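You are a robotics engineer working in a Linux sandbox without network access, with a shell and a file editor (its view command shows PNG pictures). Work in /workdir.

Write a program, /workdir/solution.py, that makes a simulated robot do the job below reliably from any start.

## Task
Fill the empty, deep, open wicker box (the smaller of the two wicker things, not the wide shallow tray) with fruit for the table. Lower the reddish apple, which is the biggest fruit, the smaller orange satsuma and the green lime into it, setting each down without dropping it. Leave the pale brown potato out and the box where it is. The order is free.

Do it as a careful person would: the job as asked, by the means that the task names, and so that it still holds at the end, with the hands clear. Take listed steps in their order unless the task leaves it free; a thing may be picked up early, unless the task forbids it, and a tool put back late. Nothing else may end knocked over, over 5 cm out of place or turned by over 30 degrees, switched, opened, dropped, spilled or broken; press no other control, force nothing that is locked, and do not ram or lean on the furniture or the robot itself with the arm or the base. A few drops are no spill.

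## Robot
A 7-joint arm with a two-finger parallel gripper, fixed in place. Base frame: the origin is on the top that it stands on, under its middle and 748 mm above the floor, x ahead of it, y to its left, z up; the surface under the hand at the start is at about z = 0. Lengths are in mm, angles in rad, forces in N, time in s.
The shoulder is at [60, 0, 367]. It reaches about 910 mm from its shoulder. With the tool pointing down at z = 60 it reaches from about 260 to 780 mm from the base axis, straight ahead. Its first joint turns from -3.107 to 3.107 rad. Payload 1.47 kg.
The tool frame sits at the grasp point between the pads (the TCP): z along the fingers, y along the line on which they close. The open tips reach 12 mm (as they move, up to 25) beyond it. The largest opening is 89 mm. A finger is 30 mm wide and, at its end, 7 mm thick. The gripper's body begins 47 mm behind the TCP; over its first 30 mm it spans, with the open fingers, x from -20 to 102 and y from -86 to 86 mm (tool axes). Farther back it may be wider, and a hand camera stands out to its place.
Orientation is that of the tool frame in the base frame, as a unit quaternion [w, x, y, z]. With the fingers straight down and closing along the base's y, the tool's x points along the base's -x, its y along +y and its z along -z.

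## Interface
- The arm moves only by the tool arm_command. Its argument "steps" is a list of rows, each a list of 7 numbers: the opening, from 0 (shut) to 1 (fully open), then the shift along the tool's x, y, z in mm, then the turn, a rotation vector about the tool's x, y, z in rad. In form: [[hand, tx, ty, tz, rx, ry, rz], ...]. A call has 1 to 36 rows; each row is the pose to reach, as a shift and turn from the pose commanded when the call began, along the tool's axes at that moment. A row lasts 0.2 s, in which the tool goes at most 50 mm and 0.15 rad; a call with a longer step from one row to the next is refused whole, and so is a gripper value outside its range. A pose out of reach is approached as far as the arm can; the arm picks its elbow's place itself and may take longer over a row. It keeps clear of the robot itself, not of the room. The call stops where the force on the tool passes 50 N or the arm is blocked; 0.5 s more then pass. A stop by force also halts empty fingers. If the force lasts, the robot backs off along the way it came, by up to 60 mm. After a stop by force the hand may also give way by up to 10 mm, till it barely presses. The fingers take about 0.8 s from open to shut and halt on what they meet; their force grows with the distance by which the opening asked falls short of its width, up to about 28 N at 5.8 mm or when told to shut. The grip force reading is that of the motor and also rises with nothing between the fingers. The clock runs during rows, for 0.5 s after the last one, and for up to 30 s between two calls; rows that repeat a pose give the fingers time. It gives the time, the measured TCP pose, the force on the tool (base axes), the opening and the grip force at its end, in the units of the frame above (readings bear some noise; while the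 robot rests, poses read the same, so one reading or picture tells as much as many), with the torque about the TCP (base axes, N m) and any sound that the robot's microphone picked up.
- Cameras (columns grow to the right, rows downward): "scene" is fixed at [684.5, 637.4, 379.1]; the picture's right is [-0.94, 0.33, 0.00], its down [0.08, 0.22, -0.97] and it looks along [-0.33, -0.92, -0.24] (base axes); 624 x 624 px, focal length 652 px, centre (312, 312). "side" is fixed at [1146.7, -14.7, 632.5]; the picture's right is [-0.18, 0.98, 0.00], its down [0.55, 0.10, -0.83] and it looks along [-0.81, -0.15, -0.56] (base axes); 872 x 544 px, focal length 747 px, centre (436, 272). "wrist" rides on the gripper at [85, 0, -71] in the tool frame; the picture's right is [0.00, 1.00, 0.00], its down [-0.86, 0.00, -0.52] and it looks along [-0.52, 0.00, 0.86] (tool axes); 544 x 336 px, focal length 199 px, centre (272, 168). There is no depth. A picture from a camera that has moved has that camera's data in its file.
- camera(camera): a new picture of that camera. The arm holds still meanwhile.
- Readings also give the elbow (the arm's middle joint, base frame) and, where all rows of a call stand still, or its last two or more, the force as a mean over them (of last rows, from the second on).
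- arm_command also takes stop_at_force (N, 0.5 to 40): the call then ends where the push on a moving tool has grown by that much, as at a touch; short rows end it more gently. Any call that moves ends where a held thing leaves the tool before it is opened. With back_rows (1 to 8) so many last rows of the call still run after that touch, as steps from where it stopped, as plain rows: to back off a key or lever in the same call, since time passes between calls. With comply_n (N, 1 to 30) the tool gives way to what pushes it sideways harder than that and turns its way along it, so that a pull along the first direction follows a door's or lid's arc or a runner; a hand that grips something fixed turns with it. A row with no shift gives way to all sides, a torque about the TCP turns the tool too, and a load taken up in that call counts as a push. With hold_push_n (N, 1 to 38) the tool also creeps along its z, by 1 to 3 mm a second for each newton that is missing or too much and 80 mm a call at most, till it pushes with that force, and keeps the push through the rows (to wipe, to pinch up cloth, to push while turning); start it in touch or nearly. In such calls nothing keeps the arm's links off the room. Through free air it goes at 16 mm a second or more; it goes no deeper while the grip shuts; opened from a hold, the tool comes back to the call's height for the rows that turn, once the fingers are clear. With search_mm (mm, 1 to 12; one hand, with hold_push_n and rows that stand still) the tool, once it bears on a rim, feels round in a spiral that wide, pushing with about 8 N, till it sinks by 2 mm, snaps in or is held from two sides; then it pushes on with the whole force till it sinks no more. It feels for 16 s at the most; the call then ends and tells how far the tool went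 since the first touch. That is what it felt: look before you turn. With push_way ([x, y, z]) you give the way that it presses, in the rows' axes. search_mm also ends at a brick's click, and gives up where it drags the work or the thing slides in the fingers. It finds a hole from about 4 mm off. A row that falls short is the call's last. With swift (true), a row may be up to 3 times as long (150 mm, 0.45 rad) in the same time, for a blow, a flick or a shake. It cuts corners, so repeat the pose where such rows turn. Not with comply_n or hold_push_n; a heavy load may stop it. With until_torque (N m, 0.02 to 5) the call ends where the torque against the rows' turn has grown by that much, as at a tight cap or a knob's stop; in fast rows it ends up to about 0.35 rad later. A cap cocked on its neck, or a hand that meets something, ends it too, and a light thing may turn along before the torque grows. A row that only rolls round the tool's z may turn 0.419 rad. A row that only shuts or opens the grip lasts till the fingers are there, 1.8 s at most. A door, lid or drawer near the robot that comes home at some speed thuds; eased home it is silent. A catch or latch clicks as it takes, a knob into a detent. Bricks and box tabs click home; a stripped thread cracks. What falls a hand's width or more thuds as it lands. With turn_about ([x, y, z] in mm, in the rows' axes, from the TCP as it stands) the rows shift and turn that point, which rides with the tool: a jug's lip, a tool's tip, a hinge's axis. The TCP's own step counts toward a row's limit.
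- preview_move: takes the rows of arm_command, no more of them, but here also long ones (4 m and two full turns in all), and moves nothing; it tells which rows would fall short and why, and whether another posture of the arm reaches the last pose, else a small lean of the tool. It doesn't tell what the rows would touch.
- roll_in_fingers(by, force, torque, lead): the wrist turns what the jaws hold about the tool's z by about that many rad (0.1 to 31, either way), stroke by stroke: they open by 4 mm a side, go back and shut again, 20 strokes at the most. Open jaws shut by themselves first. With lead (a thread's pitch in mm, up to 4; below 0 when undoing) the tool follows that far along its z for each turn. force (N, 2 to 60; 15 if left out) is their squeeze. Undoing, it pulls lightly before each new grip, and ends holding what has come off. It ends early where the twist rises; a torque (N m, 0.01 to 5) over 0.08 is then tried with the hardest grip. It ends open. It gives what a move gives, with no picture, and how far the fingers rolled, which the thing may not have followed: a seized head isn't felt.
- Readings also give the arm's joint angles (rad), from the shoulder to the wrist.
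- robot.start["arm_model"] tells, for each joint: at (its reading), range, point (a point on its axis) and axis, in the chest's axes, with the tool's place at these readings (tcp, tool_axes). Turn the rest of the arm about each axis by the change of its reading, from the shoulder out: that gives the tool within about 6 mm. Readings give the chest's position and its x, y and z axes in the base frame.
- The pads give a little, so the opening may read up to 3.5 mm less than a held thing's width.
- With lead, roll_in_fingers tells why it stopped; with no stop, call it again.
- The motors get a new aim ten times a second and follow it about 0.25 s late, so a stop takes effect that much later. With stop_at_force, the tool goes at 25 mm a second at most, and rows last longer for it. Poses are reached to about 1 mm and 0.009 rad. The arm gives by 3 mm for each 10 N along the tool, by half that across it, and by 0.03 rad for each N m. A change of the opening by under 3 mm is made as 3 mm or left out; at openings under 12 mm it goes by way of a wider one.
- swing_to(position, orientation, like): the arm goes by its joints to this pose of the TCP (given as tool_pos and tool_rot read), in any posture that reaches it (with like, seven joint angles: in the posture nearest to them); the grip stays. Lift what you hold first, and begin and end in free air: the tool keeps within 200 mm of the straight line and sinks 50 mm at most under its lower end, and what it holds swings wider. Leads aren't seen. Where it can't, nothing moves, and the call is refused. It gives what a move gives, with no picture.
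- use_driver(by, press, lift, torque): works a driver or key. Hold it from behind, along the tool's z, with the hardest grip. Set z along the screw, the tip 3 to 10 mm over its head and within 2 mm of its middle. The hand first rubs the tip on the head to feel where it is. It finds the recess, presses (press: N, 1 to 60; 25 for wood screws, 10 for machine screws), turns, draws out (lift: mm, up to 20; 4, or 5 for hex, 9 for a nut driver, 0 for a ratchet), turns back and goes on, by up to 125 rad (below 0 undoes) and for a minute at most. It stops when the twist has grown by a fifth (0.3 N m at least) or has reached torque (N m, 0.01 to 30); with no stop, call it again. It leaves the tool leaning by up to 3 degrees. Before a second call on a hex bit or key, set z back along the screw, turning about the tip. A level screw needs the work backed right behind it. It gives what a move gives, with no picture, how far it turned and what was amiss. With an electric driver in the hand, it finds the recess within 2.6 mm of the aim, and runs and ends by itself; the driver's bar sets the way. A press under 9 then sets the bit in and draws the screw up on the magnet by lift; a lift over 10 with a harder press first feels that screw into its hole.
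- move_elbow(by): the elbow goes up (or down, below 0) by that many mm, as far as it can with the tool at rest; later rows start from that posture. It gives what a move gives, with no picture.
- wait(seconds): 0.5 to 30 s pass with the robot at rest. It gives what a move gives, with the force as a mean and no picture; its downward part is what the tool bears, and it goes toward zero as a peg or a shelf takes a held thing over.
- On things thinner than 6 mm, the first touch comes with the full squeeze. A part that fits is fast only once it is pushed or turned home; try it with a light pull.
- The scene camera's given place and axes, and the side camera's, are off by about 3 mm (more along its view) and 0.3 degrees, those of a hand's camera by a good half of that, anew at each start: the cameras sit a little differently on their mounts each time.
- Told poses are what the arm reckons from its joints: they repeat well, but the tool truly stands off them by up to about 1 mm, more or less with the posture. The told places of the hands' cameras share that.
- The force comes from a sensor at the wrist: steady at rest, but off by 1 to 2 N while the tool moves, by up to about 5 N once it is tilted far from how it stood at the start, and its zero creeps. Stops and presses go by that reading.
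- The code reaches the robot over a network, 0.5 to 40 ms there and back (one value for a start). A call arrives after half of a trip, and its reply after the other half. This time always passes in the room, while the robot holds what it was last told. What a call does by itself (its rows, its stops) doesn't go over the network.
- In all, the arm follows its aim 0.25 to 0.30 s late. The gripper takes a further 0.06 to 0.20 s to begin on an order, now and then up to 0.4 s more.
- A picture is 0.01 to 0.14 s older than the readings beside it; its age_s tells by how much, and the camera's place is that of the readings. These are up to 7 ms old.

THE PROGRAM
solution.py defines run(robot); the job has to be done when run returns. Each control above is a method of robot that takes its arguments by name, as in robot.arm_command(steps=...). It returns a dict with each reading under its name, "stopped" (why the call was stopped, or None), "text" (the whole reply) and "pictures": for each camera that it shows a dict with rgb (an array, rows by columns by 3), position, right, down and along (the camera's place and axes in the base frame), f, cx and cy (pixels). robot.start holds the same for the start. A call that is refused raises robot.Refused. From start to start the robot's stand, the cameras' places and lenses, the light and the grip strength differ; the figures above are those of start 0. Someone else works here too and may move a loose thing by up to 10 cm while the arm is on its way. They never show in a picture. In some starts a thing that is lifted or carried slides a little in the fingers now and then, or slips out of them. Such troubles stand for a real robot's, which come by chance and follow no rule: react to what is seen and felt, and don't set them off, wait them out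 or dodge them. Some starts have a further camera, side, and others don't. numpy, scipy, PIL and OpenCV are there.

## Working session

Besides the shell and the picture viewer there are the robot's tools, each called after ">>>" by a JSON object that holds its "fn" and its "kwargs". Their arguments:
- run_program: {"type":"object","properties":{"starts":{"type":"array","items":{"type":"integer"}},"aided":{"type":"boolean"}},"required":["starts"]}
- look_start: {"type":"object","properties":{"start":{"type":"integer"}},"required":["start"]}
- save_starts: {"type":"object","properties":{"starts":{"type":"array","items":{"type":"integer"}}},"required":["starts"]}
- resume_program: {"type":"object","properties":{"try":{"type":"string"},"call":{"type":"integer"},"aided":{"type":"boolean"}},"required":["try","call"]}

Start 0 reads:
time_s: 0.0
tool_pos: [449.1, 89.7, 380.7]
tool_rot: [-0.001, 0.0, 1.0, 0.0]
ft_force: [0.0, 0.0, 0.0]
ft_torque: [0.0, 0.0, 0.0]
opening: 88.8
grip_force: 0.2
joint angles: [1.571, -0.67, -1.045, 2.122, -0.572, 1.428, -2.412]
elbow: [105.2, -161.0, 613.1]
chest position: [0.1, 0.1, 367.0]
chest axes: [[1.0, 0.0002, 0.0], [-0.0002, 1.0, 0.0], [0.0, 0.0, 1.0]]
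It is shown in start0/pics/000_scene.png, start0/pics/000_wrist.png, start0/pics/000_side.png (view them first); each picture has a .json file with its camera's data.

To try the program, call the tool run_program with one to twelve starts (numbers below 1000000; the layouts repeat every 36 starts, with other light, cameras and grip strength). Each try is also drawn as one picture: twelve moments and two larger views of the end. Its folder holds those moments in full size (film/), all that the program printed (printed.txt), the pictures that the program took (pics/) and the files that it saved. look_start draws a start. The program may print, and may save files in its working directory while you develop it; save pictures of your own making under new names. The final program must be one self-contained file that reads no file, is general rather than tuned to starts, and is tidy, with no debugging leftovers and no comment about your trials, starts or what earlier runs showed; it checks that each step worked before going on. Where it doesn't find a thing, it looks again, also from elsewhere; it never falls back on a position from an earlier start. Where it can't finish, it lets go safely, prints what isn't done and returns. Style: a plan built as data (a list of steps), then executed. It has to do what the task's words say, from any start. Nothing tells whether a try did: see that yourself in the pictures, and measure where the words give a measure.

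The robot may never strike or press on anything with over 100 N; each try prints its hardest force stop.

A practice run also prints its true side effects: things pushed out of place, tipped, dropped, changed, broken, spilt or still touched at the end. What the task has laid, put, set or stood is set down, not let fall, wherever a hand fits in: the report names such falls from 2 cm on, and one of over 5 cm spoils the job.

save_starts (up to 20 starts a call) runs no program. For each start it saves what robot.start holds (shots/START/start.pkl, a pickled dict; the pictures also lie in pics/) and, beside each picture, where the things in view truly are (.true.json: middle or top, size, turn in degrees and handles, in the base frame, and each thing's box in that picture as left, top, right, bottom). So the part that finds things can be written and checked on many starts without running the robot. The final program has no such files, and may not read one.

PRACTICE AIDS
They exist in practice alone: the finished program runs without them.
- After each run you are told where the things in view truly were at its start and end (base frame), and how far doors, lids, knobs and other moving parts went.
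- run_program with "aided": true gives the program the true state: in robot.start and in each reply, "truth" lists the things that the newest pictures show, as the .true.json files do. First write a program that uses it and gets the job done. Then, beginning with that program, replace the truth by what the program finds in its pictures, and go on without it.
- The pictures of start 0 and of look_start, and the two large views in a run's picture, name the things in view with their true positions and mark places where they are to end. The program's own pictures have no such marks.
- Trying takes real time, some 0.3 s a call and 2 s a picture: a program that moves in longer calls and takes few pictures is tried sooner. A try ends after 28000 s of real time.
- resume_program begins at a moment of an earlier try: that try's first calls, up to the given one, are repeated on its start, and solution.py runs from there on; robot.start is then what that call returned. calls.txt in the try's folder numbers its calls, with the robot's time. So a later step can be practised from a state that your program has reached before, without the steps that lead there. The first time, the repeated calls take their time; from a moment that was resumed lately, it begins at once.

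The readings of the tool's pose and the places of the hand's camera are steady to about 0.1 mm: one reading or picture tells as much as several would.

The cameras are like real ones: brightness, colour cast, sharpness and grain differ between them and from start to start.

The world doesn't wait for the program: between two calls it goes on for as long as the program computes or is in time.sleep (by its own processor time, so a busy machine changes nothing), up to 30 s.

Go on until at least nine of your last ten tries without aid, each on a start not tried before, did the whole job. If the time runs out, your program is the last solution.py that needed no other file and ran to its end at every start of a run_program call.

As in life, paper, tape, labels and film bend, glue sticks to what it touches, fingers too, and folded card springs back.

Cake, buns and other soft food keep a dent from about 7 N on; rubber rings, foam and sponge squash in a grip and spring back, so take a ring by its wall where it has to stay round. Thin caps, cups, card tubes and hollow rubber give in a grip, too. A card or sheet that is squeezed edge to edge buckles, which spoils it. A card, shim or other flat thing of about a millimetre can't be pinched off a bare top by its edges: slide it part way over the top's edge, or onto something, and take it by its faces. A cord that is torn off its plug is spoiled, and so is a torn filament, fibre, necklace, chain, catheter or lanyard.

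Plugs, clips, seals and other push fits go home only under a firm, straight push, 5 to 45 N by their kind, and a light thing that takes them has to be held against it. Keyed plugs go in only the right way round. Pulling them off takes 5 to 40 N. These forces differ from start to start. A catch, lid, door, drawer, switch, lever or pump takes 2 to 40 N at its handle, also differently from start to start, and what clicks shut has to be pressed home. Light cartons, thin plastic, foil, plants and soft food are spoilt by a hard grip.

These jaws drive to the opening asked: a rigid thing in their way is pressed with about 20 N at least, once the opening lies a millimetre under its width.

```bash
cd /workdir; ls -laR . | head -50; cat start0/pics/*.json; nproc; python3 -c "import cv2, scipy, numpy; print(cv2.__version__, scipy.__version__, numpy.__version__)"; pip list 2>/dev/null
```

```text
.:
total 16
drwxr-xr-x  4 agent agent 4096 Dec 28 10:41 .
drwxr-xr-x 22 root  root  4096 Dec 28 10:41 ..
drwxr-xr-x  2 agent agent 4096 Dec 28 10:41 pics
drwxr-xr-x  3 agent agent 4096 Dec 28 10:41 start0

./pics:
total 8
drwxr-xr-x 2 agent agent 4096 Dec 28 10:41 .
drwxr-xr-x 4 agent agent 4096 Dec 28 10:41 ..

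./start0:
total 12
drwxr-xr-x 3 agent agent 4096 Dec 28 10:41 .
drwxr-xr-x 4 agent agent 4096 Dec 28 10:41 ..
drwxr-xr-x 2 agent agent 4096 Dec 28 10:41 pics

./start0/pics:
total 1728
drwxr-xr-x 2 agent agent   4096 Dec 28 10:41 .
drwxr-xr-x 3 agent agent   4096 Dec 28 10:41 ..
-rw-r--r-- 1 agent agent    194 Jan  1  1970 000_scene.json
-rw-r--r-- 1 agent agent 631408 Jan  1  1970 000_scene.png
-rw-r--r-- 1 agent agent    196 Jan  1  1970 000_side.json
-rw-r--r-- 1 agent agent 808941 Jan  1  1970 000_side.png
-rw-r--r-- 1 agent agent    193 Jan  1  1970 000_wrist.json
-rw-r--r-- 1 agent agent 301016 Jan  1  1970 000_wrist.png
{"position": [684.5, 637.4, 379.1], "right": [-0.9424, 0.3345, 0.0], "down": [0.0792, 0.2231, -0.9716], "along": [-0.325, -0.9156, -0.2367], "f": 651.7, "cx": 312.0, "cy": 312.0, "age_s": 0.089}{"position": [1146.7, -14.7, 632.5], "right": [-0.1842, 0.9829, 0.0], "down": [0.5527, 0.1036, -0.8269], "along": [-0.8128, -0.1523, -0.5623], "f": 747.3, "cx": 436.0, "cy": 272.0, "age_s": 0.068}{"position": [364.2, 90.5, 451.1], "right": [0.0023, 1.0, -0.0006], "down": [0.8564, -0.0017, 0.5163], "along": [0.5163, -0.0017, -0.8564], "f": 199.0, "cx": 272.0, "cy": 168.0, "age_s": 0.047}2
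4.12.0 1.16.1 2.3.5
```

View /workdir/start0/pics/000_scene.png

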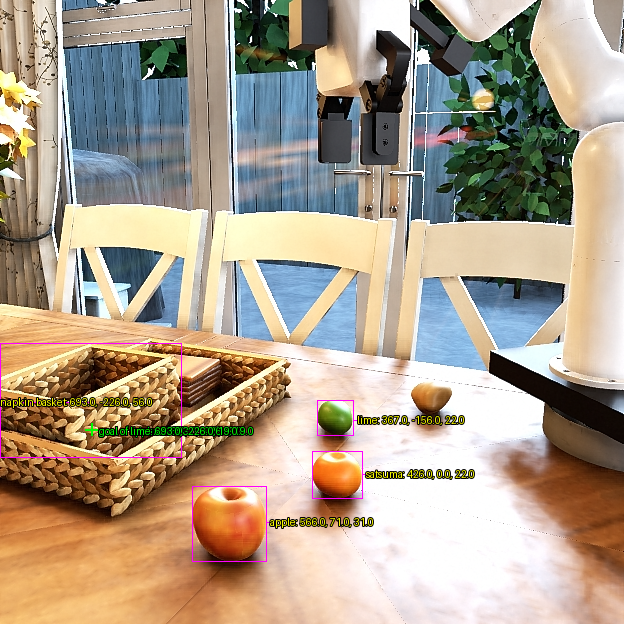

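View /workdir/start0/pics/000_wrist.png

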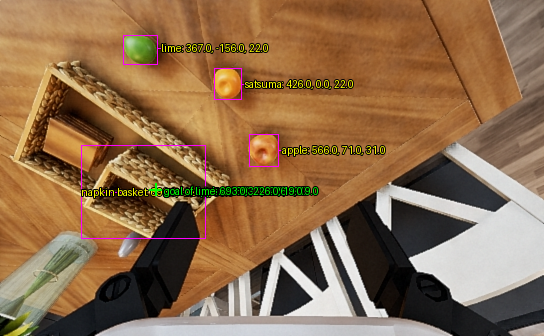

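View /workdir/start0/pics/000_side.png

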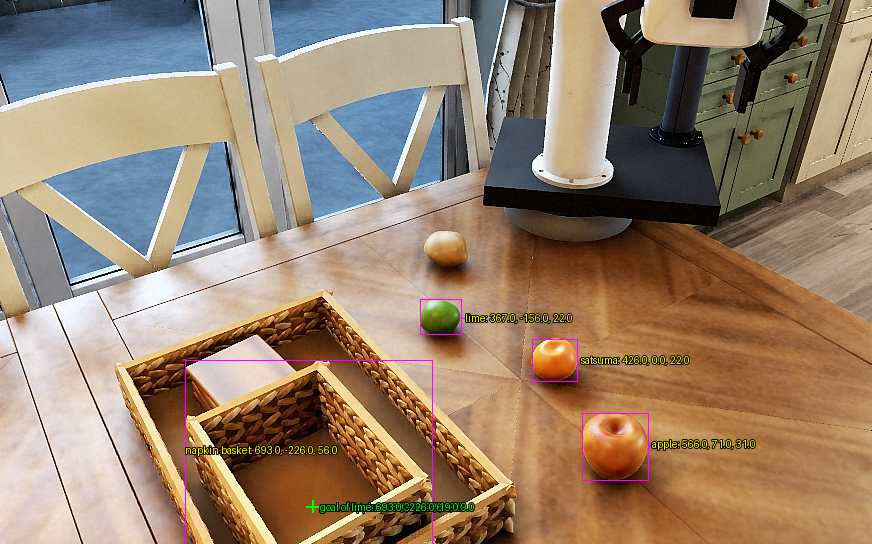

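>>> {"fn": "save_starts", "kwargs": {"starts": [0,1,2,3,4,5,6,7,8,9,10,11,12,13,14,15,16,17,18,19]}}

```text
shots/0: start.pkl, pics/000_scene.true.json, pics/000_wrist.true.json, pics/000_side.true.json
shots/1: start.pkl, pics/000_scene.true.json, pics/000_wrist.true.json, pics/000_side.true.json
shots/2: start.pkl, pics/000_scene.true.json, pics/000_wrist.true.json, pics/000_side.true.json
shots/3: start.pkl, pics/000_scene.true.json, pics/000_wrist.true.json, pics/000_side.true.json
shots/4: start.pkl, pics/000_scene.true.json, pics/000_wrist.true.json, pics/000_side.true.json
shots/5: start.pkl, pics/000_scene.true.json, pics/000_wrist.true.json, pics/000_side.true.json
shots/6: start.pkl, pics/000_scene.true.json, pics/000_wrist.true.json, pics/000_side.true.json
shots/7: start.pkl, pics/000_scene.true.json, pics/000_wrist.true.json, pics/000_side.true.json
shots/8: start.pkl, pics/000_scene.true.json, pics/000_wrist.true.json, pics/000_side.true.json
shots/9: start.pkl, pics/000_scene.true.json, pics/000_wrist.true.json, pics/000_side.true.json
shots/10: start.pkl, pics/000_scene.true.json, pics/000_wrist.true.json, pics/000_side.true.json
shots/11: start.pkl, pics/000_scene.true.json, pics/000_wrist.true.json, pics/000_side.true.json
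shots/12: start.pkl, pics/000_scene.true.json, pics/000_wrist.true.json, pics/000_side.true.json
shots/13: start.pkl, pics/000_scene.true.json, pics/000_wrist.true.json, pics/000_side.true.json
shots/14: start.pkl, pics/000_scene.true.json, pics/000_wrist.true.json, pics/000_side.true.json
shots/15: start.pkl, pics/000_scene.true.json, pics/000_wrist.true.json, pics/000_side.true.json
shots/16: start.pkl, pics/000_scene.true.json, pics/000_wrist.true.json, pics/000_side.true.json
shots/17: start.pkl, pics/000_scene.true.json, pics/000_wrist.true.json, pics/000_side.true.json
shots/18: start.pkl, pics/000_scene.true.json, pics/000_wrist.true.json, pics/000_side.true.json
shots/19: start.pkl, pics/000_scene.true.json, pics/000_wrist.true.json, pics/000_side.true.json
```

```bash
cd /workdir; ls shots/0 shots/0/pics; for f in shots/0/pics/*.true.json; do echo $f; cat $f; echo; done; python3 -c "
import pickle
s=pickle.load(open('shots/0/start.pkl','rb'))
for k,v in s.items():
    if k=='pictures':
        for c,p in v.items(): print(c,{a:(b if a!='rgb' else b.shape) for a,b in p.items()})
    else: print(k,v)
"
```

```text
shots/0:
pics
start.pkl

shots/0/pics:
000_scene.json
000_scene.png
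000_scene.true.json
000_side.json
000_side.png
000_side.true.json
000_wrist.json
000_wrist.png
000_wrist.true.json
shots/0/pics/000_scene.true.json
{"time_s": 0.0, "things": [{"name": "apple", "centre": [566.0, 71.0, 31.0], "size": [73.0, 73.0, 61.0], "yaw": -135.0, "tilt": 0, "foot_top_z": [0.0, 61.0], "box": [192, 486, 266, 561]}, {"name": "napkin basket", "centre": [693.0, -226.0, 56.0], "size": [197.0, 147.0, 95.0], "yaw": -133.0, "tilt": 0, "foot_top_z": [8.0, 103.0], "box": [0, 343, 181, 457]}, {"name": "satsuma", "centre": [426.0, 0.0, 22.0], "size": [57.0, 57.0, 45.0], "yaw": -135.0, "tilt": 6, "foot_top_z": [-5.0, 48.0], "box": [312, 451, 362, 498]}, {"name": "lime", "centre": [367.0, -156.0, 22.0], "size": [52.0, 53.0, 44.0], "yaw": -135.0, "tilt": 0, "foot_top_z": [0.0, 44.0], "box": [317, 400, 353, 435]}]}
shots/0/pics/000_side.true.json
{"time_s": 0.0, "things": [{"name": "apple", "centre": [566.0, 71.0, 31.0], "size": [73.0, 73.0, 61.0], "yaw": -135.0, "tilt": 0, "foot_top_z": [0.0, 61.0], "box": [582, 413, 648, 480]}, {"name": "napkin basket", "centre": [693.0, -226.0, 56.0], "size": [197.0, 147.0, 95.0], "yaw": -133.0, "tilt": 0, "foot_top_z": [8.0, 103.0], "box": [185, 360, 432, 544]}, {"name": "satsuma", "centre": [426.0, 0.0, 22.0], "size": [57.0, 57.0, 45.0], "yaw": -135.0, "tilt": 6, "foot_top_z": [-5.0, 48.0], "box": [532, 339, 577, 381]}, {"name": "lime", "centre": [367.0, -156.0, 22.0], "size": [52.0, 53.0, 44.0], "yaw": -135.0, "tilt": 0, "foot_top_z": [0.0, 44.0], "box": [420, 299, 461, 334]}]}
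shots/0/pics/000_wrist.true.json
{"time_s": 0.0, "things": [{"name": "apple", "centre": [566.0, 71.0, 31.0], "size": [73.0, 73.0, 61.0], "yaw": -135.0, "tilt": 0, "foot_top_z": [0.0, 61.0], "box": [249, 134, 278, 166]}, {"name": "napkin basket", "centre": [693.0, -226.0, 56.0], "size": [197.0, 147.0, 95.0], "yaw": -133.0, "tilt": 0, "foot_top_z": [8.0, 103.0], "box": [81, 145, 205, 238]}, {"name": "satsuma", "centre": [426.0, 0.0, 22.0], "size": [57.0, 57.0, 45.0], "yaw": -135.0, "tilt": 6, "foot_top_z": [-5.0, 48.0], "box": [214, 68, 241, 99]}, {"name": "lime", "centre": [367.0, -156.0, 22.0], "size": [52.0, 53.0, 44.0], "yaw": -135.0, "tilt": 0, "foot_top_z": [0.0, 44.0], "box": [123, 35, 157, 64]}]}
stopped None
text time_s: 0.0
tool_pos: [449.1, 89.7, 380.7]
tool_rot: [-0.001, 0.0, 1.0, 0.0]
ft_force: [0.0, 0.0, 0.0]
ft_torque: [0.0, 0.0, 0.0]
opening: 88.8
grip_force: 0.2
joint angles: [1.571, -0.67, -1.045, 2.122, -0.572, 1.428, -2.412]
elbow: [105.2, -161.0, 613.1]
chest position: [0.1, 0.1, 367.0]
chest axes: [[1.0, 0.0002, 0.0], [-0.0002, 1.0, 0.0], [0.0, 0.0, 1.0]]
time_s 0.0
tool_pos [449.1, 89.7, 380.7]
tool_rot [-0.001, 0.0, 1.0, 0.0]
ft_force [0.0, 0.0, 0.0]
ft_torque [0.0, 0.0, 0.0]
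opening 88.8
grip_force 0.2
joint angles [1.571, -0.67, -1.045, 2.122, -0.572, 1.428, -2.412]
elbow [105.2, -161.0, 613.1]
chest position [0.1, 0.1, 367.0]
chest axes [[1.0, 0.0002, 0.0], [-0.0002, 1.0, 0.0], [0.0, 0.0, 1.0]]
scene {'position': array([684.5, 637.4, 379.1]), 'right': array([-0.9424,  0.3345,  0.    ]), 'down': array([ 0.0792,  0.2231, -0.9716]), 'along': array([-0.325 , -0.9156, -0.2367]), 'f': 651.7, 'cx': 312.0, 'cy': 312.0, 'age_s': 0.089, 'rgb': (624, 624, 3)}
wrist {'position': array([364.2,  90.5, 451.1]), 'right': array([ 2.3e-03,  1.0e+00, -6.0e-04]), 'down': array([ 0.8564, -0.0017,  0.5163]), 'along': array([ 0.5163, -0.0017, -0.8564]), 'f': 199.0, 'cx': 272.0, 'cy': 168.0, 'age_s': 0.047, 'rgb': (336, 544, 3)}
side {'position': array([1146.7,  -14.7,  632.5]), 'right': array([-0.1842,  0.9829,  0.    ]), 'down': array([ 0.5527,  0.1036, -0.8269]), 'along': array([-0.8128, -0.1523, -0.5623]), 'f': 747.3, 'cx': 436.0, 'cy': 272.0, 'age_s': 0.068, 'rgb': (544, 872, 3)}
arm_model {'at': [1.5701, -0.66968, -1.04615, 2.1218, -0.57299, 1.42698, -2.4117], 'range': [[-3.05433, 3.05433], [-2.02458, 2.05949], [-3.05433, 3.05433], [-0.05236, 3.15905], [-3.05433, 3.05433], [-1.65806, 3.10669], [-3.05433, 3.05433]], 'point': [[60.0, 0.0, 0.0], [60.0, 0.0, 0.0], [59.9, -181.9, 229.8], [105.3, -161.3, 246.1], [393.2, 39.4, 260.6], [393.2, 39.4, 260.6], [449.6, 89.9, 163.4]], 'axis': [[0.0, 0.0, 1.0], [-1.0, 0.0007, 0.0], [-0.0004, -0.6207, 0.784], [-0.5004, 0.6789, 0.5372], [0.7379, 0.659, -0.1456], [-0.666, 0.7459, 0.001], [-0.0024, -0.0008, -1.0]], 'slides': [False, False, False, False, False, False, False], 'tcp': [449.2, 89.8, 13.6], 'tool_axes': [[-1.0, 0.001, 0.0024], [0.001, 1.0, -0.0008], [-0.0024, -0.0008, -1.0]]}
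```

```bash
cd /workdir; mkdir -p dev; cat > dev/summ.py <<'E'
import pickle,json,glob,sys,numpy as np
for i in sorted(int(p.split('/')[1]) for p in glob.glob('shots/*/start.pkl')):
    s=pickle.load(open(f'shots/{i}/start.pkl','rb'))
    th={}
    for f in glob.glob(f'shots/{i}/pics/*.true.json'):
        for t in json.load(open(f))['things']: th[t['name']]=t
    print(i,s['tool_pos'],s['tool_rot'],{c:(p['rgb'].shape[:2],round(p['f']),np.round(p['position']).tolist()) for c,p in s['pictures'].items()})
    for n in sorted(th): t=th[n]; print('    ',n,t['centre'],t['size'],t['yaw'],t['tilt'],t['foot_top_z'], 'r=%.0f'%np.hypot(*t['centre'][:2]))
E
python3 dev/summ.py
cat > dev/mont.py <<'E'
import pickle,sys,numpy as np,cv2
cam=sys.argv[1]; ids=eval(sys.argv[2]); W=int(sys.argv[3]); cols=int(sys.argv[4])
ims=[]
for i in ids:
    s=pickle.load(open(f'shots/{i}/start.pkl','rb'))
    if cam not in s['pictures']: continue
    im=s['pictures'][cam]['rgb'][:,:,::-1].copy()
    im=cv2.resize(im,(W,int(W*im.shape[0]/im.shape[1])),interpolation=cv2.INTER_AREA)
    cv2.putText(im,str(i),(5,20),0,0.7,(255,0,255),2)
    ims.append(im)
H=max(i.shape[0] for i in ims)
ims=[np.pad(i,((0,H-i.shape[0]),(0,0),(0,0))) for i in ims]
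while len(ims)%cols: ims.append(ims[0]*0)
cv2.imwrite('dev/m_%s.png'%cam,np.vstack([np.hstack(ims[r:r+cols]) for r in range(0,len(ims),cols)]))
E
python3 dev/mont.py wrist "range(20)" 480 4; python3 dev/mont.py scene "range(20)" 400 5; python3 dev/mont.py side "range(20)" 480 4
```

```text
0 [449.1, 89.7, 380.7] [-0.001, 0.0, 1.0, 0.0] {'scene': ((624, 624), 652, [684.0, 637.0, 379.0]), 'wrist': ((336, 544), 199, [364.0, 90.0, 451.0]), 'side': ((544, 872), 747, [1147.0, -15.0, 632.0])}
     apple [566.0, 71.0, 31.0] [73.0, 73.0, 61.0] -135.0 0 [0.0, 61.0] r=570
     lime [367.0, -156.0, 22.0] [52.0, 53.0, 44.0] -135.0 0 [0.0, 44.0] r=399
     napkin basket [693.0, -226.0, 56.0] [197.0, 147.0, 95.0] -133.0 0 [8.0, 103.0] r=729
     satsuma [426.0, 0.0, 22.0] [57.0, 57.0, 45.0] -135.0 6 [-5.0, 48.0] r=426
1 [458.7, -63.4, 333.6] [0.0, -0.001, 1.0, 0.0] {'scene': ((624, 624), 595, [-132.0, -679.0, 538.0]), 'wrist': ((336, 544), 199, [374.0, -64.0, 404.0]), 'side': ((544, 872), 670, [934.0, -118.0, 822.0])}
     apple [495.0, 0.0, 31.0] [73.0, 73.0, 61.0] -135.0 0 [0.0, 61.0] r=495
     lime [296.0, -226.0, 22.0] [52.0, 53.0, 44.0] -135.0 0 [0.0, 44.0] r=372
     napkin basket [622.0, -297.0, 56.0] [197.0, 147.0, 95.0] -133.0 0 [8.0, 103.0] r=689
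     satsuma [355.0, -71.0, 22.0] [57.0, 57.0, 45.0] -135.0 6 [-5.0, 48.0] r=362
     woven tray [552.0, -332.0, 31.0] [387.0, 267.0, 62.0] -135.0 0 [0.0, 62.0] r=644
2 [401.2, 230.8, 386.5] [0.0, 0.0, 1.0, 0.001] {'scene': ((624, 624), 688, [854.0, 588.0, 386.0]), 'wrist': ((336, 544), 199, [316.0, 230.0, 456.0]), 'side': ((544, 872), 747, [-56.0, -691.0, 652.0])}
     apple [530.0, 35.0, 31.0] [73.0, 73.0, 61.0] -135.0 0 [0.0, 61.0] r=531
     lime [332.0, -191.0, 22.0] [52.0, 53.0, 44.0] -135.0 0 [0.0, 44.0] r=383
     napkin basket [658.0, -262.0, 56.0] [197.0, 147.0, 95.0] -133.0 0 [8.0, 103.0] r=708
     satsuma [391.0, -36.0, 22.0] [57.0, 57.0, 45.0] -135.0 6 [-5.0, 48.0] r=393
3 [459.8, -54.8, 317.8] [0.0, -0.001, 1.0, 0.0] {'scene': ((624, 624), 654, [906.0, 519.0, 430.0]), 'wrist': ((336, 544), 199, [374.0, -55.0, 388.0]), 'side': ((544, 872), 747, [233.0, -682.0, 741.0])}
     apple [566.0, 71.0, 31.0] [73.0, 73.0, 61.0] -135.0 0 [0.0, 61.0] r=570
     coaster [553.0, -352.0, 12.0] [95.0, 95.0, 8.0] -130.0 0 [8.0, 16.0] r=656
     lime [367.0, -156.0, 22.0] [52.0, 53.0, 44.0] -135.0 0 [0.0, 44.0] r=399
     napkin basket [693.0, -226.0, 56.0] [197.0, 147.0, 95.0] -133.0 0 [8.0, 103.0] r=729
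     potato [205.0, -177.0, 24.0] [89.0, 63.0, 48.0] -135.0 0 [0.0, 48.0] r=271
     satsuma [426.0, 0.0, 22.0] [57.0, 57.0, 45.0] -135.0 6 [-5.0, 48.0] r=426
     woven tray [622.0, -262.0, 31.0] [387.0, 267.0, 62.0] -135.0 0 [0.0, 62.0] r=675
4 [341.1, -373.5, 394.9] [-0.001, 0.0, 1.0, 0.0] {'scene': ((624, 624), 632, [389.0, -934.0, 456.0]), 'wrist': ((336, 544), 199, [256.0, -374.0, 465.0]), 'side': ((544, 872), 573, [860.0, -413.0, 835.0])}
     apple [495.0, 0.0, 31.0] [73.0, 73.0, 61.0] -135.0 0 [0.0, 61.0] r=495
     coaster [482.0, -423.0, 12.0] [95.0, 95.0, 8.0] -130.0 0 [8.0, 16.0] r=641
     lime [296.0, -226.0, 22.0] [52.0, 53.0, 44.0] -135.0 0 [0.0, 44.0] r=372
     napkin basket [622.0, -297.0, 56.0] [197.0, 147.0, 95.0] -133.0 0 [8.0, 103.0] r=689
     potato [134.0, -247.0, 24.0] [89.0, 63.0, 48.0] -135.0 0 [0.0, 48.0] r=281
     satsuma [355.0, -71.0, 22.0] [57.0, 57.0, 45.0] -135.0 6 [-5.0, 48.0] r=362
     woven tray [552.0, -332.0, 31.0] [387.0, 267.0, 62.0] -135.0 0 [0.0, 62.0] r=644
5 [354.9, 169.5, 401.7] [0.0, 0.0, 1.0, 0.0] {'scene': ((624, 624), 591, [976.0, 374.0, 547.0]), 'wrist': ((336, 544), 199, [269.0, 170.0, 472.0]), 'side': ((544, 872), 747, [85.0, -740.0, 658.0])}
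     apple [530.0, 35.0, 31.0] [73.0, 73.0, 61.0] -135.0 0 [0.0, 61.0] r=531
     lime [332.0, -191.0, 22.0] [52.0, 53.0, 44.0] -135.0 0 [0.0, 44.0] r=383
     napkin basket [658.0, -262.0, 56.0] [197.0, 147.0, 95.0] -133.0 0 [8.0, 103.0] r=708
     satsuma [391.0, -36.0, 22.0] [57.0, 57.0, 45.0] -135.0 6 [-5.0, 48.0] r=393
6 [383.0, -259.7, 374.7] [0.0, 0.0, 1.0, 0.0] {'scene': ((624, 624), 679, [436.0, 622.0, 532.0]), 'wrist': ((336, 544), 199, [298.0, -259.0, 445.0]), 'side': ((544, 872), 703, [957.0, 225.0, 757.0])}
     apple [566.0, 71.0, 31.0] [73.0, 73.0, 61.0] -135.0 0 [0.0, 61.0] r=570
     coaster [553.0, -352.0, 12.0] [95.0, 95.0, 8.0] -130.0 0 [8.0, 16.0] r=656
     lime [367.0, -156.0, 22.0] [52.0, 53.0, 44.0] -135.0 0 [0.0, 44.0] r=399
     napkin basket [693.0, -226.0, 56.0] [197.0, 147.0, 95.0] -133.0 0 [8.0, 103.0] r=729
     potato [205.0, -177.0, 24.0] [89.0, 63.0, 48.0] -135.0 0 [0.0, 48.0] r=271
     satsuma [426.0, 0.0, 22.0] [57.0, 57.0, 45.0] -135.0 6 [-5.0, 48.0] r=426
     woven tray [622.0, -262.0, 31.0] [387.0, 267.0, 62.0] -135.0 0 [0.0, 62.0] r=675
7 [451.8, 100.6, 353.6] [0.0, 0.0, 1.0, 0.0] {'scene': ((624, 624), 638, [1056.0, 250.0, 427.0]), 'wrist': ((336, 544), 199, [367.0, 101.0, 424.0]), 'side': ((544, 872), 590, [540.0, -661.0, 841.0])}
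     apple [495.0, 0.0, 31.0] [73.0, 73.0, 61.0] -135.0 0 [0.0, 61.0] r=495
     lime [296.0, -226.0, 22.0] [52.0, 53.0, 44.0] -135.0 0 [0.0, 44.0] r=372
     napkin basket [622.0, -297.0, 56.0] [197.0, 147.0, 95.0] -133.0 0 [8.0, 103.0] r=689
     satsuma [355.0, -71.0, 22.0] [57.0, 57.0, 45.0] -135.0 6 [-5.0, 48.0] r=362
8 [367.2, -177.4, 386.6] [0.0, -0.001, 1.0, 0.0] {'scene': ((624, 624), 857, [1028.0, 781.0, 559.0]), 'wrist': ((336, 544), 199, [282.0, -178.0, 457.0]), 'side': ((544, 872), 701, [849.0, 78.0, 871.0])}
     apple [530.0, 35.0, 31.0] [73.0, 73.0, 61.0] -135.0 0 [0.0, 61.0] r=531
     coaster [517.0, -388.0, 20.0] [95.0, 95.0, 8.0] -133.0 0 [16.0, 24.0] r=646
     lime [332.0, -191.0, 22.0] [52.0, 53.0, 44.0] -135.0 0 [0.0, 44.0] r=383
     napkin basket [658.0, -262.0, 56.0] [197.0, 147.0, 95.0] -133.0 0 [8.0, 103.0] r=708
     potato [170.0, -212.0, 24.0] [89.0, 63.0, 48.0] -135.0 0 [0.0, 48.0] r=272
     satsuma [391.0, -36.0, 22.0] [57.0, 57.0, 45.0] -135.0 6 [-5.0, 48.0] r=393
     woven tray [587.0, -297.0, 31.0] [387.0, 267.0, 62.0] -135.0 0 [0.0, 62.0] r=658
9 [276.6, -280.7, 399.6] [0.0, 0.0, 1.0, 0.0] {'scene': ((624, 624), 618, [474.0, -868.0, 498.0]), 'wrist': ((336, 544), 199, [192.0, -281.0, 470.0]), 'side': ((544, 872), 646, [1084.0, 35.0, 700.0])}
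     apple [566.0, 71.0, 31.0] [73.0, 73.0, 61.0] -135.0 0 [0.0, 61.0] r=570
     coaster [552.0, -354.0, 52.0] [95.0, 95.0, 8.0] -128.0 0 [48.0, 56.0] r=656
     lime [367.0, -156.0, 22.0] [52.0, 53.0, 44.0] -135.0 0 [0.0, 44.0] r=399
     napkin basket [693.0, -226.0, 56.0] [197.0, 147.0, 95.0] -133.0 0 [8.0, 103.0] r=729
     potato [205.0, -177.0, 24.0] [89.0, 63.0, 48.0] -135.0 0 [0.0, 48.0] r=271
     satsuma [426.0, 0.0, 22.0] [57.0, 57.0, 45.0] -135.0 6 [-5.0, 48.0] r=426
10 [378.1, 153.4, 396.4] [0.0, 0.0, 1.0, 0.0] {'scene': ((624, 624), 582, [1069.0, 236.0, 449.0]), 'wrist': ((336, 544), 199, [293.0, 153.0, 467.0]), 'side': ((544, 872), 628, [905.0, -245.0, 858.0])}
     apple [495.0, 0.0, 31.0] [73.0, 73.0, 61.0] -135.0 0 [0.0, 61.0] r=495
     lime [296.0, -227.0, 22.0] [52.0, 53.0, 44.0] -135.0 0 [0.0, 44.0] r=373
     napkin basket [622.0, -297.0, 56.0] [197.0, 147.0, 95.0] -133.0 0 [8.0, 103.0] r=689
     satsuma [355.0, -71.0, 22.0] [57.0, 57.0, 45.0] -135.0 6 [-5.0, 48.0] r=362
11 [328.9, -228.5, 357.3] [0.0, 0.0, 1.0, 0.0] {'scene': ((624, 624), 652, [958.0, 390.0, 504.0]), 'wrist': ((336, 544), 199, [244.0, -228.0, 427.0]), 'side': ((544, 872), 747, [672.0, 673.0, 998.0])}
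     apple [530.0, 35.0, 31.0] [73.0, 73.0, 61.0] -135.0 0 [0.0, 61.0] r=531
     coaster [517.0, -388.0, 12.0] [95.0, 95.0, 8.0] -130.0 0 [8.0, 16.0] r=646
     lime [332.0, -191.0, 22.0] [52.0, 53.0, 44.0] -135.0 0 [0.0, 44.0] r=383
     napkin basket [658.0, -262.0, 56.0] [197.0, 147.0, 95.0] -133.0 0 [8.0, 103.0] r=708
     potato [170.0, -212.0, 24.0] [89.0, 63.0, 48.0] -135.0 0 [0.0, 48.0] r=272
     satsuma [391.0, -36.0, 22.0] [57.0, 57.0, 45.0] -135.0 6 [-5.0, 48.0] r=393
     woven tray [587.0, -297.0, 31.0] [387.0, 267.0, 62.0] -135.0 0 [0.0, 62.0] r=658
12 [352.2, -188.3, 405.5] [0.0, -0.001, 1.0, 0.0] {'scene': ((624, 624), 646, [604.0, 631.0, 471.0]), 'wrist': ((336, 544), 199, [267.0, -188.0, 475.0]), 'side': ((544, 872), 654, [150.0, 328.0, 813.0])}
     apple [566.0, 71.0, 31.0] [73.0, 73.0, 61.0] -135.0 0 [0.0, 61.0] r=570
     coaster [551.0, -355.0, 44.0] [95.0, 95.0, 8.0] -133.0 0 [40.0, 48.0] r=655
     lime [367.0, -156.0, 22.0] [52.0, 53.0, 44.0] -135.0 0 [0.0, 44.0] r=399
     napkin basket [693.0, -226.0, 56.0] [197.0, 147.0, 95.0] -133.0 0 [8.0, 103.0] r=729
     potato [205.0, -177.0, 24.0] [89.0, 63.0, 48.0] -135.0 0 [0.0, 48.0] r=271
     satsuma [426.0, 0.0, 22.0] [57.0, 57.0, 45.0] -135.0 6 [-5.0, 48.0] r=426
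13 [406.8, -220.6, 392.9] [0.0, 0.0, 1.0, 0.0] {'scene': ((624, 624), 634, [1056.0, 278.0, 345.0]), 'wrist': ((336, 544), 199, [322.0, -220.0, 463.0]), 'side': ((544, 872), 747, [1391.0, -42.0, 799.0])}
     apple [495.0, 0.0, 31.0] [73.0, 73.0, 61.0] -135.0 0 [0.0, 61.0] r=495
     coaster [482.0, -423.0, 12.0] [95.0, 95.0, 8.0] -130.0 0 [8.0, 16.0] r=641
     lime [296.0, -227.0, 22.0] [52.0, 53.0, 44.0] -135.0 0 [0.0, 44.0] r=373
     napkin basket [622.0, -297.0, 56.0] [197.0, 147.0, 95.0] -133.0 0 [8.0, 103.0] r=689
     satsuma [355.0, -71.0, 22.0] [57.0, 57.0, 45.0] -135.0 6 [-5.0, 48.0] r=362
     woven tray [552.0, -332.0, 31.0] [387.0, 267.0, 62.0] -135.0 0 [0.0, 62.0] r=644
14 [442.4, 136.3, 313.7] [0.0, 0.0, 1.0, 0.0] {'scene': ((624, 624), 605, [352.0, -912.0, 418.0]), 'wrist': ((336, 544), 199, [358.0, 136.0, 384.0]), 'side': ((544, 872), 742, [953.0, 125.0, 769.0])}
     apple [530.0, 35.0, 31.0] [73.0, 73.0, 61.0] -135.0 0 [0.0, 61.0] r=531
     lime [332.0, -191.0, 22.0] [52.0, 53.0, 44.0] -135.0 0 [0.0, 44.0] r=383
     napkin basket [658.0, -262.0, 56.0] [197.0, 147.0, 95.0] -133.0 0 [8.0, 103.0] r=708
     satsuma [391.0, -36.0, 22.0] [57.0, 57.0, 45.0] -135.0 6 [-5.0, 48.0] r=393
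15 [369.9, 128.5, 415.2] [0.0, -0.001, 1.0, 0.001] {'scene': ((624, 624), 660, [992.0, 418.0, 502.0]), 'wrist': ((336, 544), 199, [284.0, 129.0, 485.0]), 'side': ((544, 872), 747, [92.0, -631.0, 712.0])}
     apple [566.0, 71.0, 31.0] [73.0, 73.0, 61.0] -135.0 0 [0.0, 61.0] r=570
     lime [367.0, -156.0, 22.0] [52.0, 53.0, 44.0] -135.0 0 [0.0, 44.0] r=399
     napkin basket [693.0, -226.0, 56.0] [197.0, 147.0, 95.0] -133.0 0 [8.0, 103.0] r=729
     satsuma [426.0, 0.0, 22.0] [57.0, 57.0, 45.0] -135.0 6 [-5.0, 48.0] r=426
16 [161.8, -355.7, 328.6] [0.0, 0.0, 1.0, 0.0] {'scene': ((624, 624), 594, [833.0, 380.0, 535.0]), 'wrist': ((336, 544), 199, [76.0, -356.0, 399.0]), 'side': ((544, 872), 630, [463.0, -673.0, 861.0])}
     apple [495.0, 0.0, 31.0] [73.0, 73.0, 61.0] -135.0 0 [0.0, 61.0] r=495
     coaster [482.0, -423.0, 20.0] [95.0, 95.0, 8.0] -133.0 0 [16.0, 24.0] r=641
     lime [296.0, -227.0, 22.0] [52.0, 53.0, 44.0] -135.0 0 [0.0, 44.0] r=373
     napkin basket [622.0, -297.0, 56.0] [197.0, 147.0, 95.0] -133.0 0 [8.0, 103.0] r=689
     potato [134.0, -247.0, 24.0] [89.0, 63.0, 48.0] -135.0 0 [0.0, 48.0] r=281
     satsuma [355.0, -71.0, 22.0] [57.0, 57.0, 45.0] -135.0 6 [-5.0, 48.0] r=362
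17 [384.1, -76.8, 420.6] [0.001, 0.002, 1.0, 0.0] {'scene': ((624, 624), 677, [598.0, -865.0, 520.0]), 'wrist': ((336, 544), 199, [299.0, -76.0, 491.0]), 'side': ((544, 872), 670, [752.0, 456.0, 648.0])}
     apple [530.0, 35.0, 31.0] [73.0, 73.0, 61.0] -135.0 0 [0.0, 61.0] r=531
     lime [332.0, -191.0, 22.0] [52.0, 53.0, 44.0] -135.0 0 [0.0, 44.0] r=383
     napkin basket [658.0, -262.0, 56.0] [197.0, 147.0, 95.0] -133.0 0 [8.0, 103.0] r=708
     satsuma [391.0, -36.0, 22.0] [57.0, 57.0, 45.0] -135.0 6 [-5.0, 48.0] r=393
18 [431.2, -167.8, 333.9] [0.0, 0.0, 1.0, 0.0] {'scene': ((624, 624), 676, [1168.0, 195.0, 444.0]), 'wrist': ((336, 544), 199, [346.0, -168.0, 404.0]), 'side': ((544, 872), 633, [595.0, 533.0, 675.0])}
     apple [566.0, 71.0, 31.0] [73.0, 73.0, 61.0] -135.0 0 [0.0, 61.0] r=570
     coaster [553.0, -352.0, 12.0] [95.0, 95.0, 8.0] -130.0 0 [8.0, 16.0] r=656
     lime [367.0, -156.0, 22.0] [52.0, 53.0, 44.0] -135.0 0 [0.0, 44.0] r=399
     napkin basket [693.0, -226.0, 56.0] [197.0, 147.0, 95.0] -133.0 0 [8.0, 103.0] r=729
     potato [205.0, -177.0, 24.0] [89.0, 63.0, 48.0] -135.0 0 [0.0, 48.0] r=271
     satsuma [426.0, 0.0, 22.0] [57.0, 57.0, 45.0] -135.0 6 [-5.0, 48.0] r=426
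     woven tray [622.0, -262.0, 31.0] [387.0, 267.0, 62.0] -135.0 0 [0.0, 62.0] r=675
19 [347.0, -285.0, 322.0] [0.0, 0.0, 1.0, 0.0] {'scene': ((624, 624), 648, [959.0, 384.0, 386.0]), 'wrist': ((336, 544), 199, [262.0, -285.0, 392.0]), 'side': ((544, 872), 650, [894.0, -163.0, 858.0])}
     apple [495.0, 0.0, 31.0] [73.0, 73.0, 61.0] -135.0 0 [0.0, 61.0] r=495
     coaster [482.0, -423.0, 12.0] [95.0, 95.0, 8.0] -130.0 0 [8.0, 16.0] r=641
     lime [296.0, -226.0, 22.0] [52.0, 53.0, 44.0] -135.0 0 [0.0, 44.0] r=372
     napkin basket [622.0, -297.0, 56.0] [197.0, 147.0, 95.0] -133.0 0 [8.0, 103.0] r=689
     potato [134.0, -247.0, 24.0] [89.0, 63.0, 48.0] -135.0 0 [0.0, 48.0] r=281
     satsuma [355.0, -71.0, 22.0] [57.0, 57.0, 45.0] -135.0 6 [-5.0, 48.0] r=362
     woven tray [552.0, -332.0, 31.0] [387.0, 267.0, 62.0] -135.0 0 [0.0, 62.0] r=644
```

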